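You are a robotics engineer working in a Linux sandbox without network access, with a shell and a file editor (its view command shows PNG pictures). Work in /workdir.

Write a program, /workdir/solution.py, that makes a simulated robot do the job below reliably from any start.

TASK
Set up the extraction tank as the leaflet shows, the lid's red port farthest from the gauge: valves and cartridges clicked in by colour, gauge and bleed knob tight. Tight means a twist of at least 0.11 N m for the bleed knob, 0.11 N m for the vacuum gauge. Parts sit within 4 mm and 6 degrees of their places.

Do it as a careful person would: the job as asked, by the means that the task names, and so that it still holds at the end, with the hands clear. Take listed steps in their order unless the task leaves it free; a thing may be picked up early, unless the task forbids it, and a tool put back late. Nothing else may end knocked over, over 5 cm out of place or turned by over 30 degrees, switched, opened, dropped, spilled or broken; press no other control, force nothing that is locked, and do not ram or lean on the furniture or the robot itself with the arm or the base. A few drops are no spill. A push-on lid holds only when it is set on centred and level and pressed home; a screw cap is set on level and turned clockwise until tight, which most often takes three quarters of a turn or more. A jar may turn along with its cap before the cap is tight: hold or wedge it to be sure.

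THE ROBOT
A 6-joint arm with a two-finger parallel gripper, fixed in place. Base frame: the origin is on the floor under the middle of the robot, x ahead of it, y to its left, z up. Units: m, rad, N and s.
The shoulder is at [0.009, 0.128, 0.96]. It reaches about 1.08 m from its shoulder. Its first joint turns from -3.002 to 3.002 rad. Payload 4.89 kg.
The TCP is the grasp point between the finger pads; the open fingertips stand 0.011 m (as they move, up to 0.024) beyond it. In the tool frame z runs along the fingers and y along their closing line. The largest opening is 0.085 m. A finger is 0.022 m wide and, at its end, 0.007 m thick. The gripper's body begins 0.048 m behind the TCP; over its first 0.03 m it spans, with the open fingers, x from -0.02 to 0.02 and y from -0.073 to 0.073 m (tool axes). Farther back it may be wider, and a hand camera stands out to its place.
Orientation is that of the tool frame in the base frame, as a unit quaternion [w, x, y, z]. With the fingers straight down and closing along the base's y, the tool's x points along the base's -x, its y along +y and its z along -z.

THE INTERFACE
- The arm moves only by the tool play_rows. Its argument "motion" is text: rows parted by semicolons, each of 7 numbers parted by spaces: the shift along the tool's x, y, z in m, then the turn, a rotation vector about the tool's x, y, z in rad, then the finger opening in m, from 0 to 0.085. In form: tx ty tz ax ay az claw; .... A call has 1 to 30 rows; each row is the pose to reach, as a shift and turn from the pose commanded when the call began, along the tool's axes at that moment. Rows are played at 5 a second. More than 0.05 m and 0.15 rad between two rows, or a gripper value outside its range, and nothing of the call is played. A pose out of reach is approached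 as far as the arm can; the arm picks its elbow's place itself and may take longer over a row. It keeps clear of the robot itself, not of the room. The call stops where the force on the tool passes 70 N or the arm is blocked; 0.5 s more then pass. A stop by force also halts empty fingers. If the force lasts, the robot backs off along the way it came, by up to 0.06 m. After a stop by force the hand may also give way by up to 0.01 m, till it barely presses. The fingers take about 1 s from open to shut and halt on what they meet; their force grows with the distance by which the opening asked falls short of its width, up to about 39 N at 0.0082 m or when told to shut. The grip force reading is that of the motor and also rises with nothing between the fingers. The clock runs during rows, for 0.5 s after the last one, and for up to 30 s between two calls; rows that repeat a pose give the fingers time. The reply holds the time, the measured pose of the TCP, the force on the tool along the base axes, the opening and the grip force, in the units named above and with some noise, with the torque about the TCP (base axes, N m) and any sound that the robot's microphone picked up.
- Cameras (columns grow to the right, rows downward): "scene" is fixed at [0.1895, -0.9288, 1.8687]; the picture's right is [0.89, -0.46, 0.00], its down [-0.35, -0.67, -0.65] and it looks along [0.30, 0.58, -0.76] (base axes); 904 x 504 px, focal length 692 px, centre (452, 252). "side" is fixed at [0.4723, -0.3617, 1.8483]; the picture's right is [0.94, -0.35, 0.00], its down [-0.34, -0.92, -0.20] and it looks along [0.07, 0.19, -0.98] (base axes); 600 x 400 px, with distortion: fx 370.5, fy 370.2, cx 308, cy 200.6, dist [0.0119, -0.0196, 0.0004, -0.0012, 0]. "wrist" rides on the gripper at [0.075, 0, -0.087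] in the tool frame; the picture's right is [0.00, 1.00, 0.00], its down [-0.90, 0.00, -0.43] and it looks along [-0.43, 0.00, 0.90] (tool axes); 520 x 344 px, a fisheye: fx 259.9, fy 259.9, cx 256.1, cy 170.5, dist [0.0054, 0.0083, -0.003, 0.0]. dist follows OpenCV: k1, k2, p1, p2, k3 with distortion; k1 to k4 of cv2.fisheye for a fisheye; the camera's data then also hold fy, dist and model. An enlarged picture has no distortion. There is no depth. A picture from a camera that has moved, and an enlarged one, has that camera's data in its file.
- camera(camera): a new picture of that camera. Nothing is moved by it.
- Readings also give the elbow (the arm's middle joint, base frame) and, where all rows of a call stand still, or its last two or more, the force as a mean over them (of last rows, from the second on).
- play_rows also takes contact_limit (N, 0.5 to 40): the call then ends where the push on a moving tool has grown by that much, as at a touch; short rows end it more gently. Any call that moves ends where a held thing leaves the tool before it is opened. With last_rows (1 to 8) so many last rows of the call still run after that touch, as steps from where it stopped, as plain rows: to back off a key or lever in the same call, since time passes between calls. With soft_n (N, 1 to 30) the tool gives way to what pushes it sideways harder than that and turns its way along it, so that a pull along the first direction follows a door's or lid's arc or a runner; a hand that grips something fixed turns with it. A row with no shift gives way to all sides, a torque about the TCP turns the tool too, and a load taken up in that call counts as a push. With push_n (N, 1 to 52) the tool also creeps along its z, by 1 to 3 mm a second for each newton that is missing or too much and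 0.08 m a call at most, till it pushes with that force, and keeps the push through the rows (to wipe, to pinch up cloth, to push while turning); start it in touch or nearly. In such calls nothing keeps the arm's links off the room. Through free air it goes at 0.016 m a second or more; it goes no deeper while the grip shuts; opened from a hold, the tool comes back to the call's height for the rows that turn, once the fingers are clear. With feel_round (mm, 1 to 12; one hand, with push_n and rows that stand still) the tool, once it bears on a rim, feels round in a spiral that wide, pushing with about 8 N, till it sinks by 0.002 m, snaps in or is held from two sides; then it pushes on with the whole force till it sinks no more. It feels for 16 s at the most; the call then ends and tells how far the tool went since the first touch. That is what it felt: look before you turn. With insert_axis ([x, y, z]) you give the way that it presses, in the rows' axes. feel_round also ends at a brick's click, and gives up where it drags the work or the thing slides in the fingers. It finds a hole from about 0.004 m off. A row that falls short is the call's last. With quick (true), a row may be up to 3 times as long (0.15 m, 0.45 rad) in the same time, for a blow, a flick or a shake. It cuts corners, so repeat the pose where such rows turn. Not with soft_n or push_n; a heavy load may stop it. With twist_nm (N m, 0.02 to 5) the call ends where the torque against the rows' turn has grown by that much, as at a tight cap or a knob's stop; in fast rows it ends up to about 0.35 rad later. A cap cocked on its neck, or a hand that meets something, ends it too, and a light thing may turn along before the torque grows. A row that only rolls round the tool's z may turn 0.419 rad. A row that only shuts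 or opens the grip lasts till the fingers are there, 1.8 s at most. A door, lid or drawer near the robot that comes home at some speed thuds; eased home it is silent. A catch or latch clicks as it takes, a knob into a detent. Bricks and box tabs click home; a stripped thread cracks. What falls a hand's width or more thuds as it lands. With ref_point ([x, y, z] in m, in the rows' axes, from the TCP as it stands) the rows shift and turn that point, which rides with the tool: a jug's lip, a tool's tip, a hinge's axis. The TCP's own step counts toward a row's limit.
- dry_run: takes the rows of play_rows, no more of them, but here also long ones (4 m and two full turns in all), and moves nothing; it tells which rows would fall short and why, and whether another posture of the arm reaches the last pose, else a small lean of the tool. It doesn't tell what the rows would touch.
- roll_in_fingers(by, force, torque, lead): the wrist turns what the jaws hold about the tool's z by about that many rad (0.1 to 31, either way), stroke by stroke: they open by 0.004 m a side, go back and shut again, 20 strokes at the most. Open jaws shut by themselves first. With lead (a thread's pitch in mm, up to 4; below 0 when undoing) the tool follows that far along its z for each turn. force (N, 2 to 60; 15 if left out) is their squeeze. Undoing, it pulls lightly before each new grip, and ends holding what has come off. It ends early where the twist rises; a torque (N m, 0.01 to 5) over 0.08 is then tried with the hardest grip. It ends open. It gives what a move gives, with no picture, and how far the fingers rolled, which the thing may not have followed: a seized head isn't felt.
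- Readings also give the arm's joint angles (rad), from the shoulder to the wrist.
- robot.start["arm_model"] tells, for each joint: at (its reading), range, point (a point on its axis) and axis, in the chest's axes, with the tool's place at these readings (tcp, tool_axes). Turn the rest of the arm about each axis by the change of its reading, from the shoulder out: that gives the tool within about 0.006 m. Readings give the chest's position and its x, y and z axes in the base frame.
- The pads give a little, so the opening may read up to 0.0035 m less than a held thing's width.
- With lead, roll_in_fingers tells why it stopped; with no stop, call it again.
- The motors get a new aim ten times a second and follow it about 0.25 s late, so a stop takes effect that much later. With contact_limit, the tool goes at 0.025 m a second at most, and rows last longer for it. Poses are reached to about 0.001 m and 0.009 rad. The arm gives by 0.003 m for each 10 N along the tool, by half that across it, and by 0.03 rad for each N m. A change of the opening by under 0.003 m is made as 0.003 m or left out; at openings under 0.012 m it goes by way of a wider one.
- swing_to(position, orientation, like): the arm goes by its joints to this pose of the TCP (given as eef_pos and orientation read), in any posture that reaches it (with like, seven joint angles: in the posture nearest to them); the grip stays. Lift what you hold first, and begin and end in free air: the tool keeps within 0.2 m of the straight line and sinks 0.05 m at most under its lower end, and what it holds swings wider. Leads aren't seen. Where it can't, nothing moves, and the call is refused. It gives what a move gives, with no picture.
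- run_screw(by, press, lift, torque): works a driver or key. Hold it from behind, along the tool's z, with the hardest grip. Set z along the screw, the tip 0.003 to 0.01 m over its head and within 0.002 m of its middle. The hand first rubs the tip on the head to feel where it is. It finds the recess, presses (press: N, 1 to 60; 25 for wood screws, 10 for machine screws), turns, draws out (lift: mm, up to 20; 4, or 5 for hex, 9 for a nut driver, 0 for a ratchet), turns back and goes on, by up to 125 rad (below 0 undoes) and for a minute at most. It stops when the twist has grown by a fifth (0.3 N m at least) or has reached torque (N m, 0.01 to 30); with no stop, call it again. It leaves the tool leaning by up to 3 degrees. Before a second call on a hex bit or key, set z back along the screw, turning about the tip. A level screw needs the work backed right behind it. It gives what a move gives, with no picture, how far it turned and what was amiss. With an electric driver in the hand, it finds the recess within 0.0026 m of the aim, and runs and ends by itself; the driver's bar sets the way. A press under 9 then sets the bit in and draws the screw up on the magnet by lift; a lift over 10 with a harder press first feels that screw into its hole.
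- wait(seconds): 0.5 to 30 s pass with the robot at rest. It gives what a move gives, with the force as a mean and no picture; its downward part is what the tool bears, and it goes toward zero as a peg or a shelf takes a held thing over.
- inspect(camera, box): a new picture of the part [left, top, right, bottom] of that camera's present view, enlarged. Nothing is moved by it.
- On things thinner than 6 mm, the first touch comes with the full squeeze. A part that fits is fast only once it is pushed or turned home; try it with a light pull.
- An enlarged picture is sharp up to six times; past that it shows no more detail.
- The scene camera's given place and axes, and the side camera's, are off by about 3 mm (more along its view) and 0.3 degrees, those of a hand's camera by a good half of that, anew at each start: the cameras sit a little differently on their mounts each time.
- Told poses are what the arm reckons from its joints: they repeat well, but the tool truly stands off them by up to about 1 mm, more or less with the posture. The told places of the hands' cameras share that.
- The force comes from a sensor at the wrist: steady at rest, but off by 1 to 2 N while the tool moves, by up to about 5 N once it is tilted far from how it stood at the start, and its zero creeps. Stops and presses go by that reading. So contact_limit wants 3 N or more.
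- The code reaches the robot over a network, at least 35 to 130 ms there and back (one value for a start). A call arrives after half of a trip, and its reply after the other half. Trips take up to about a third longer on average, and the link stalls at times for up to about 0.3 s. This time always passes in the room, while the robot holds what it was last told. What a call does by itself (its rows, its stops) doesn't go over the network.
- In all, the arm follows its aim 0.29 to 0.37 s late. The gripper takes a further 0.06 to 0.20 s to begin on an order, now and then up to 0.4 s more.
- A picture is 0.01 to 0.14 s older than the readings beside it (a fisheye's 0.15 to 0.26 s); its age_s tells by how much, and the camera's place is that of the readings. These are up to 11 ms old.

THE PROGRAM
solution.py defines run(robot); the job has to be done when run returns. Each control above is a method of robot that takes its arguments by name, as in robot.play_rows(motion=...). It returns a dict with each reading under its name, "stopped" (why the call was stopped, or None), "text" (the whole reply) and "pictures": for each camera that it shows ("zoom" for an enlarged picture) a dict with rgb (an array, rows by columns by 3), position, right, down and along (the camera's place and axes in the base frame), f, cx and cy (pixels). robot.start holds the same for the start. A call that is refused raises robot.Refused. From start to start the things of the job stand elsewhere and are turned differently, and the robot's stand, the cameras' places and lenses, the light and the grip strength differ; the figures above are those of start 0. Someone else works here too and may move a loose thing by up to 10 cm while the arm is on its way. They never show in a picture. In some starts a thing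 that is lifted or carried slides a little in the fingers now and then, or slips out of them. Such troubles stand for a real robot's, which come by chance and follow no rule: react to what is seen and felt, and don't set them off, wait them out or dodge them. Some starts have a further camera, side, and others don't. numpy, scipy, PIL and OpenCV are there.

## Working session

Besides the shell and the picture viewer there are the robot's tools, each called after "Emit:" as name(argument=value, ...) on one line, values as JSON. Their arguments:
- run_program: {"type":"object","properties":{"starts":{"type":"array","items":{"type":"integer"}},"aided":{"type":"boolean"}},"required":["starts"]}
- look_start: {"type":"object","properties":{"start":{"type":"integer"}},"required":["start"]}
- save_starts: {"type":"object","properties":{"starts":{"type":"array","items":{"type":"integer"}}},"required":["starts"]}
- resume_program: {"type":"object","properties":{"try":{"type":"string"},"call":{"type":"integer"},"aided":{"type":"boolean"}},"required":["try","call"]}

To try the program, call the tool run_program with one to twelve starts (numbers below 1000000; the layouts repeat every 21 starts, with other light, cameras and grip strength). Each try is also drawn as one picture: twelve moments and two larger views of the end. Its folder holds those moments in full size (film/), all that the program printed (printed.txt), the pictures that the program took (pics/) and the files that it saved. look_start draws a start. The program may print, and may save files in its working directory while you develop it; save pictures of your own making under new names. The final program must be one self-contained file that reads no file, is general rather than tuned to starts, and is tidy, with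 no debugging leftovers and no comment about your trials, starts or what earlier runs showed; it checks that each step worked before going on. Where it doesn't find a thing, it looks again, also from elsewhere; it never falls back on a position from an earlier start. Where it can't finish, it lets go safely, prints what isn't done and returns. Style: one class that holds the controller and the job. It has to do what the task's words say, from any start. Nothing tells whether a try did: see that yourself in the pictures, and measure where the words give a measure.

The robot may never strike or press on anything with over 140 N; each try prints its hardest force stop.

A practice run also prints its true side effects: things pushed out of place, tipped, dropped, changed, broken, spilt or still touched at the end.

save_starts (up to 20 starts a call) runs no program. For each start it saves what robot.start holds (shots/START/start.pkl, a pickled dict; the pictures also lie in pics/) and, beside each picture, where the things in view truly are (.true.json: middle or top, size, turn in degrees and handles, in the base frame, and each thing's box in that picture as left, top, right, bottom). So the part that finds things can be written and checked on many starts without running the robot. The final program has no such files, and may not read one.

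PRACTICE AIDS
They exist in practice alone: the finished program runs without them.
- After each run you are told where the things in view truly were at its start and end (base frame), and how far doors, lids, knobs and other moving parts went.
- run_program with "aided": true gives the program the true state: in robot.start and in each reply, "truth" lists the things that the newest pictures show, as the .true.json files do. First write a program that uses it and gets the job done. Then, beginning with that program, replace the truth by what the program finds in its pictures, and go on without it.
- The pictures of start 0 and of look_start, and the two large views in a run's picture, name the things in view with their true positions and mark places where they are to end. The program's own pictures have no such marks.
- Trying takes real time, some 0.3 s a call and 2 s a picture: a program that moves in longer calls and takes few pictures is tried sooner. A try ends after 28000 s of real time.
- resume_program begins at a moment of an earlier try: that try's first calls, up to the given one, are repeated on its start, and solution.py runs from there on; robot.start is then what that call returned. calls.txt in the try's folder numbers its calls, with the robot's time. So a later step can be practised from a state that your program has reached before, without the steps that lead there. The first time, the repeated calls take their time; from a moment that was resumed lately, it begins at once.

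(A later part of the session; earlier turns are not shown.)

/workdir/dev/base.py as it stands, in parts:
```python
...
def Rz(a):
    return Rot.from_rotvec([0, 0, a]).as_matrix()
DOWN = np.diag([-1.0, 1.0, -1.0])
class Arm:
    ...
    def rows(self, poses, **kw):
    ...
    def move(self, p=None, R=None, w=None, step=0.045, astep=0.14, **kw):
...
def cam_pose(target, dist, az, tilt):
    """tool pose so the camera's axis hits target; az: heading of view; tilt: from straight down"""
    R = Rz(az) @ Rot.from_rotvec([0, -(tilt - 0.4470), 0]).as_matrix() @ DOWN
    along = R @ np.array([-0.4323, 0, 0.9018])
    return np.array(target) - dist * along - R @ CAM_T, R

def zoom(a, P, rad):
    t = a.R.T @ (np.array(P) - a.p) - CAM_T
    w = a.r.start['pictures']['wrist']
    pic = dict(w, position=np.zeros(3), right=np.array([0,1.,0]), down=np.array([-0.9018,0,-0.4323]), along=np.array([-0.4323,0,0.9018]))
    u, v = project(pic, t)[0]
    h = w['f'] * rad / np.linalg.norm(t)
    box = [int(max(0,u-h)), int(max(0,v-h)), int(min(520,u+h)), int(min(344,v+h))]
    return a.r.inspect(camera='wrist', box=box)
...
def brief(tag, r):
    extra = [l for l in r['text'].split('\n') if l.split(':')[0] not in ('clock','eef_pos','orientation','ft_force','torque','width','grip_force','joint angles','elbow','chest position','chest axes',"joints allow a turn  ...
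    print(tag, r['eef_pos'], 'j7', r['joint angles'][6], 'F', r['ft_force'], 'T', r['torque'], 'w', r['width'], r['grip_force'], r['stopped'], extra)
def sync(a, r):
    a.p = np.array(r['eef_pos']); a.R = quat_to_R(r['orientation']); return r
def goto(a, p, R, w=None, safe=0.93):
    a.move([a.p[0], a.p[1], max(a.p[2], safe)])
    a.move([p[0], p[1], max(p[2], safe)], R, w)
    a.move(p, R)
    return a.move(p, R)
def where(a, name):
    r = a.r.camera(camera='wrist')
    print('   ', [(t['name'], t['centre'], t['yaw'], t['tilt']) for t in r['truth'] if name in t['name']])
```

Emit:
run_program(starts=[2,6], aided=true)

```text
start 2: the program ran to its end; ended at 93 s after 72 calls; force stops 0; side effects: none; picture: runs/007_start2/film.png
truly, at the start (base frame, m): vial holder middle [0.602, 0.195, 0.781], turned -90.0 degrees; collecting vial middle [0.646, -0.232, 0.776], turned 125.0 degrees; collecting vial middle [0.799, -0.352, 0.776], turned -108.0 degrees; collecting vial middle [0.71, -0.226, 0.776], turned -146.0 degrees; collecting vial middle [0.847, -0.324, 0.776], turned 126.0 degrees; tank lid middle [0.767, 0.2, 0.776], turned -90.0 degrees; red flow valve middle [0.677, 0.174, 0.768], turned -90.0 degrees; red cartridge middle [0.667, -0.312, 0.788], turned -90.0 degrees; yellow flow valve middle [0.677, 0.278, 0.768], turned -90.0 degrees; yellow cartridge middle [0.695, -0.4, 0.757], turned -109.0 degrees; green flow valve middle [0.675, 0.089, 0.756], turned 158.0 degrees; green cartridge middle [0.624, -0.165, 0.757], turned -109.0 degrees; blue flow valve middle [0.677, 0.226, 0.768], turned -90.0 degrees; blue cartridge middle [0.632, -0.375, 0.757], turned 90.0 degrees; bleed knob middle [0.747, -0.39, 0.764], turned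 -90.0 degrees; vacuum gauge middle [0.747, -0.31, 0.772], turned -90.0 degrees
truly, at the end (base frame, m): vial holder middle [0.602, 0.195, 0.781], turned -90.0 degrees; collecting vial middle [0.646, -0.232, 0.776], turned 125.0 degrees; collecting vial middle [0.799, -0.352, 0.776], turned -108.0 degrees; collecting vial middle [0.71, -0.226, 0.776], turned -146.0 degrees; collecting vial middle [0.847, -0.324, 0.776], turned 126.0 degrees; tank lid middle [0.767, 0.2, 0.776], turned -90.0 degrees; red flow valve middle [0.677, 0.174, 0.768], turned -90.0 degrees; red cartridge middle [0.667, -0.312, 0.788], turned -90.0 degrees; yellow flow valve middle [0.677, 0.278, 0.768], turned -90.0 degrees; yellow cartridge middle [0.697, -0.401, 0.757], turned -28.0 degrees; green flow valve middle [0.676, 0.092, 0.757], turned 60.0 degrees; green cartridge middle [0.626, -0.166, 0.757], turned -28.0 degrees; blue flow valve middle [0.677, 0.226, 0.768], turned -90.0 degrees; blue cartridge middle [0.634, -0.375, 0.757], turned 8.0 degrees; bleed knob middle [0.747, -0.39, 0.764], turned -90.0 degrees; vacuum gauge middle [0.747, -0.309, 0.772], turned -90.0 degrees
bleed knob 0.045 0.0 0.022 0.022 None 0.022 43.7 None
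    [('bleed knob', [0.747, -0.39, 0.793], -90.0, 0)]
bleed knob 0.005 0.0 0.022 0.022 None 0.022 43.5 None
    [('bleed knob', [0.747, -0.39, 0.793], -90.0, 0)]
bleed knob 0.045 0.013499999999999998 0.022 0.022 None 0.022 34.8 None
    [('bleed knob', [0.747, -0.39, 0.795], -90.0, 0)]
bleed knob 0.045 0.0 0.022 0.022 None 0.022 43.4 None
    [('bleed knob', [0.747, -0.39, 0.794], -90.0, 0)]
vacuum gauge 0.045 0.0 0.042 0.042 None 0.042 43.5 None
    [('vacuum gauge', [0.747, -0.31, 0.802], -90.0, 0)]
vacuum gauge 0.005 0.0 0.042 0.042 None 0.042 42.5 None
    [('vacuum gauge', [0.747, -0.31, 0.802], -90.0, 1)]
vacuum gauge 0.045 0.0335 0.042 0.042 None 0.042 33.8 None
    [('vacuum gauge', [0.747, -0.31, 0.802], -90.0, 1)]
vacuum gauge 0.045 0.0 0.042 0.042 None 0.042 42.9 None
    [('vacuum gauge', [0.747, -0.31, 0.801], -90.0, 1)]

start 6: the program ran to its end; ended at 98 s after 72 calls; force stops 0; side effects: none; picture: runs/007_start6/film.png
truly, at the start (base frame, m): vial holder middle [0.589, 0.571, 0.78], turned -111.0 degrees; collecting vial middle [0.563, 0.028, 0.776], turned -15.0 degrees; collecting vial middle [0.629, 0.255, 0.776], turned 6.0 degrees; collecting vial middle [0.711, -0.005, 0.776], turned 99.0 degrees; collecting vial middle [0.596, 0.087, 0.776], turned 2.0 degrees; tank lid middle [0.767, 0.45, 0.776], turned -90.0 degrees; red flow valve middle [0.712, 0.396, 0.756], turned 31.0 degrees; red cartridge middle [0.633, -0.046, 0.757], turned 171.0 degrees; yellow flow valve middle [0.699, 0.564, 0.757], turned 8.0 degrees; yellow cartridge middle [0.682, -0.189, 0.757], turned 110.0 degrees; green flow valve middle [0.684, 0.338, 0.756], turned 0.0 degrees; green cartridge middle [0.667, 0.072, 0.757], turned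 82.0 degrees; blue flow valve middle [0.677, 0.476, 0.768], turned -90.0 degrees; blue cartridge middle [0.702, -0.113, 0.757], turned -50.0 degrees; bleed knob middle [0.747, -0.14, 0.764], turned -90.0 degrees; vacuum gauge middle [0.747, -0.06, 0.772], turned -90.0 degrees
truly, at the end (base frame, m): vial holder middle [0.589, 0.571, 0.78], turned -111.0 degrees; collecting vial middle [0.563, 0.028, 0.776], turned -15.0 degrees; collecting vial middle [0.629, 0.255, 0.776], turned 6.0 degrees; collecting vial middle [0.711, -0.005, 0.776], turned 99.0 degrees; collecting vial middle [0.596, 0.087, 0.776], turned 2.0 degrees; tank lid middle [0.767, 0.45, 0.776], turned -90.0 degrees; red flow valve middle [0.711, 0.396, 0.757], turned 39.0 degrees; red cartridge middle [0.633, -0.046, 0.757], turned 171.0 degrees; yellow flow valve middle [0.699, 0.564, 0.757], turned 8.0 degrees; yellow cartridge middle [0.682, -0.189, 0.757], turned 110.0 degrees; green flow valve middle [0.682, 0.337, 0.757], turned -8.0 degrees; green cartridge middle [0.667, 0.072, 0.757], turned 82.0 degrees; blue flow valve middle [0.677, 0.476, 0.768], turned -90.0 degrees; blue cartridge middle [0.702, -0.113, 0.757], turned -50.0 degrees; bleed knob middle [0.748, -0.14, 0.764], turned -90.0 degrees; vacuum gauge middle [0.748, -0.06, 0.772], turned -90.0 degrees
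bleed knob 0.045 0.0 0.0218 0.0218 None 0.0218 38.3 None
    [('bleed knob', [0.747, -0.14, 0.794], -90.0, 0)]
bleed knob 0.005 0.0 0.0218 0.0218 None 0.0218 39.2 None
    [('bleed knob', [0.747, -0.14, 0.794], -90.0, 0)]
bleed knob 0.045 0.013499999999999998 0.0218 0.0218 None 0.0218 30.5 None
    [('bleed knob', [0.747, -0.14, 0.794], -90.0, 0)]
bleed knob 0.045 0.0 0.0218 0.0218 None 0.0218 38.4 None
    [('bleed knob', [0.747, -0.14, 0.794], -90.0, 1)]
vacuum gauge 0.045 0.0 0.0422 0.0422 None 0.0422 37.9 None
    [('vacuum gauge', [0.747, -0.06, 0.801], -90.0, 0)]
vacuum gauge 0.005 0.0 0.0422 0.0422 None 0.0422 38.5 None
    [('vacuum gauge', [0.747, -0.06, 0.802], -90.0, 0)]
vacuum gauge 0.045 0.0335 0.0422 0.0422 None 0.0422 30.1 None
    [('vacuum gauge', [0.746, -0.06, 0.802], -90.0, 1)]
vacuum gauge 0.045 0.0 0.0422 0.0422 None 0.0422 37.8 None
    [('vacuum gauge', [0.748, -0.06, 0.801], -90.0, 0)]
```

```bash
cd /workdir; python3 - <<'EOF'
s=open('dev/base.py').read()
s=s.replace("""r['grip_force'], r['stopped'], extra)""","""r['grip_force'], (r['stopped'] or '')[:70], [e[:90] for e in extra if not e.startswith('stopped')])""")
s=s.replace("""print('   ', [(t['name'], t['centre']""","""print('   ', [(t['centre']""")
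open('dev/base.py','w').write(s)
EOF
cat dev/base.py > solution.py; cat >> solution.py <<'EOF'

def run(robot):
    a = Arm(robot)
    O = np.array([0.792, 0.2, 0.748])
    for name, src, top, dia, port, depth, yaw in (('knob', [0.747,-0.14], 0.777, 0.022, O + [-0.026,-0.13,0], 0.011, 0.0), ('gauge', [0.747,-0.06], 0.793, 0.042, O + [0.018,-0.13,0], 0.010, 1.57)):
        R = Rz(yaw) @ DOWN
        z = top - depth + 0.024
        for k in range(3):
            goto(a, [*src, z], R, dia + 0.012)
            a.move(w=0.0)
            a.move(a.p + [0,0,0.012], step=0.004)
            r = goto(a, [port[0], port[1], z + 0.055], R)
            if r['width'] > 0.01: break
            print('lost')
        where(a, name)
        brief('touch', a.move(a.p - [0,0,0.03], contact_limit=4, step=0.002)); where(a, name)
        if name == 'knob':
            for k in range(4):
                r = sync(a, robot.roll_in_fingers(by=4.0, force=30, torque=0.15, lead=1.5)); brief('roll', r); where(a, name)
            a.w = dia + 0.008
        else:
            for k in range(5):
                poses = [(a.p, a.R @ Rz(0.1 * i), 0.0) for i in range(1, 6)]
                brief('turn', a.rows(poses, push_n=4, twist_nm=0.15)); where(a, name)
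                a.move(w=dia + 0.008); a.move(R=a.R @ Rz(-0.5)); a.move(w=0.0)
            a.move(w=dia + 0.008)
        a.move(a.p + [0,0,0.08])
    p, R = cam_pose(port + [-0.02,0,0.06], 0.25, 0.6, 1.0)
    goto(a, p, R, 0.085); zoom(a, port + [-0.02,0,0.06], 0.06)
EOF
```

```text
(no output)
```

Emit:
run_program(starts=[6], aided=true)

```text
start 6: the program ran to its end; ended at 170 s after 67 calls; force stops 0; side effects: none; picture: runs/008_start6/film.png
truly, at the start (base frame, m): vial holder middle [0.589, 0.571, 0.78], turned -111.0 degrees; collecting vial middle [0.563, 0.028, 0.776], turned -15.0 degrees; collecting vial middle [0.629, 0.255, 0.776], turned 6.0 degrees; collecting vial middle [0.711, -0.005, 0.776], turned 99.0 degrees; collecting vial middle [0.596, 0.087, 0.776], turned 2.0 degrees; tank lid middle [0.767, 0.45, 0.776], turned -90.0 degrees; red flow valve middle [0.712, 0.396, 0.756], turned 31.0 degrees; red cartridge middle [0.633, -0.046, 0.757], turned 171.0 degrees; yellow flow valve middle [0.699, 0.564, 0.757], turned 8.0 degrees; yellow cartridge middle [0.682, -0.189, 0.757], turned 110.0 degrees; green flow valve middle [0.684, 0.338, 0.756], turned 0.0 degrees; green cartridge middle [0.667, 0.072, 0.757], turned 82.0 degrees; blue flow valve middle [0.677, 0.476, 0.768], turned -90.0 degrees; blue cartridge middle [0.702, -0.113, 0.757], turned -50.0 degrees; bleed knob middle [0.747, -0.14, 0.764], turned -90.0 degrees; vacuum gauge middle [0.747, -0.06, 0.772], turned -90.0 degrees
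truly, at the end (base frame, m): vial holder middle [0.589, 0.572, 0.78], turned -111.0 degrees; collecting vial middle [0.563, 0.028, 0.776], turned -15.0 degrees; collecting vial middle [0.629, 0.255, 0.776], turned 6.0 degrees; collecting vial middle [0.711, -0.005, 0.776], turned 99.0 degrees; collecting vial middle [0.596, 0.087, 0.776], turned 2.0 degrees; tank lid middle [0.767, 0.45, 0.776], turned -90.0 degrees; red flow valve middle [0.712, 0.396, 0.756], turned 31.0 degrees; red cartridge middle [0.633, -0.046, 0.757], turned 171.0 degrees; yellow flow valve middle [0.699, 0.564, 0.757], turned 8.0 degrees; yellow cartridge middle [0.682, -0.189, 0.757], turned 110.0 degrees; green flow valve middle [0.684, 0.338, 0.756], turned 0.0 degrees; green cartridge middle [0.667, 0.072, 0.757], turned 82.0 degrees; blue flow valve middle [0.677, 0.476, 0.768], turned -90.0 degrees; blue cartridge middle [0.702, -0.113, 0.757], turned -50.0 degrees; bleed knob middle [0.764, 0.076, 0.806], turned 67.0 degrees; vacuum gauge middle [0.81, 0.069, 0.819], turned 126.0 degrees
    [([0.766, 0.07, 0.819], -90.0, 0)]
touch [0.7659, 0.0703, 0.8354] j7 -0.091 F [0.0, -0.5, -1.1] T [0.07, 0.02, -0.01] w 0.0218 39.4 stopped in row 7: the force on the tool changed by as much as was aske []
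    [([0.766, 0.07, 0.812], -92.0, 0)]
roll [0.7657, 0.0712, 0.8366] j7 0.745 F [0.0, 0.1, 0.1] T [-0.01, 0.01, -0.01] w 0.0326 0.1  ['mean force: [-0.04, -0.01, 0.14]', 'fingers rolled: 3.997', 'strokes: 3']
    [([0.765, 0.071, 0.809], 39.0, 0)]
roll [0.7652, 0.0715, 0.8371] j7 1.583 F [-0.3, 0.6, -0.3] T [-0.08, -0.04, 0.01] w 0.0326 0.0  ['mean force: [-0.3, 0.47, -0.5]', 'fingers rolled: 3.997', 'strokes: 3']
    [([0.765, 0.072, 0.808], 169.0, 0)]
roll [0.7648, 0.0724, 0.8369] j7 2.416 F [0.2, -0.3, 0.7] T [0.03, 0.04, -0.01] w 0.0326 0.0  ['mean force: [0.07, -0.25, 0.81]', 'fingers rolled: 3.997', 'strokes: 2']
    [([0.765, 0.073, 0.807], -61.0, 0)]
roll [0.7643, 0.0734, 0.8363] j7 0.129 F [-0.2, -0.7, 0.1] T [-0.06, 0.02, 0.01] w 0.0326 0.0  ['mean force: [-0.43, -1.57, 0.24]', 'fingers rolled: 3.997', 'strokes: 3']
    [([0.764, 0.076, 0.806], 67.0, 0)]
    [([0.81, 0.07, 0.827], -90.0, 0)]
touch [0.8105, 0.0697, 0.8544] j7 -1.655 F [0.4, -0.2, 1.0] T [0.02, 0.03, 0.01] w 0.0422 38.0 stopped in row 7: the force on the tool changed by as much as was aske []
    [([0.81, 0.07, 0.819], -90.0, 0)]
turn [0.8103, 0.0697, 0.8544] j7 -1.152 F [-1.1, -0.6, 4.9] T [-0.02, -0.09, 0.03] w 0.0422 37.7  []
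    [([0.81, 0.07, 0.819], -119.0, 0)]
turn [0.8103, 0.0702, 0.8525] j7 -1.154 F [-0.9, 0.1, 4.1] T [0.03, 0.03, 0.01] w 0.0414 37.8  []
    [([0.81, 0.07, 0.819], -148.0, 0)]
turn [0.8102, 0.0704, 0.8506] j7 -1.155 F [-0.5, -0.6, 4.9] T [0.04, 0.03, 0.0] w 0.0411 36.9  []
    [([0.81, 0.07, 0.819], -176.0, 0)]
turn [0.8105, 0.0695, 0.849] j7 -1.152 F [-0.4, -0.9, 4.3] T [0.03, 0.1, 0.02] w 0.0422 38.1  []
    [([0.811, 0.07, 0.819], 155.0, 0)]
turn [0.81, 0.0694, 0.847] j7 -1.154 F [0.5, -1.4, 3.9] T [0.02, 0.0, 0.01] w 0.0422 38.0  []
    [([0.81, 0.069, 0.819], 126.0, 1)]
```

```bash
cd /workdir; cat runs/008_start6/printed.txt | head -12; cp $(ls runs/008_start6/pics/*zoom.png | tail -1) pics/a.png
```

```text
    [([0.766, 0.07, 0.819], -90.0, 0)]
touch [0.7659, 0.0703, 0.8354] j7 -0.091 F [0.0, -0.5, -1.1] T [0.07, 0.02, -0.01] w 0.0218 39.4 stopped in row 7: the force on the tool changed by as much as was aske []
    [([0.766, 0.07, 0.812], -92.0, 0)]
roll [0.7657, 0.0712, 0.8366] j7 0.745 F [0.0, 0.1, 0.1] T [-0.01, 0.01, -0.01] w 0.0326 0.1  ['mean force: [-0.04, -0.01, 0.14]', 'fingers rolled: 3.997', 'strokes: 3']
    [([0.765, 0.071, 0.809], 39.0, 0)]
roll [0.7652, 0.0715, 0.8371] j7 1.583 F [-0.3, 0.6, -0.3] T [-0.08, -0.04, 0.01] w 0.0326 0.0  ['mean force: [-0.3, 0.47, -0.5]', 'fingers rolled: 3.997', 'strokes: 3']
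    [([0.765, 0.072, 0.808], 169.0, 0)]
roll [0.7648, 0.0724, 0.8369] j7 2.416 F [0.2, -0.3, 0.7] T [0.03, 0.04, -0.01] w 0.0326 0.0  ['mean force: [0.07, -0.25, 0.81]', 'fingers rolled: 3.997', 'strokes: 2']
    [([0.765, 0.073, 0.807], -61.0, 0)]
roll [0.7643, 0.0734, 0.8363] j7 0.129 F [-0.2, -0.7, 0.1] T [-0.06, 0.02, 0.01] w 0.0326 0.0  ['mean force: [-0.43, -1.57, 0.24]', 'fingers rolled: 3.997', 'strokes: 3']
    [([0.764, 0.076, 0.806], 67.0, 0)]
    [([0.81, 0.07, 0.827], -90.0, 0)]
```

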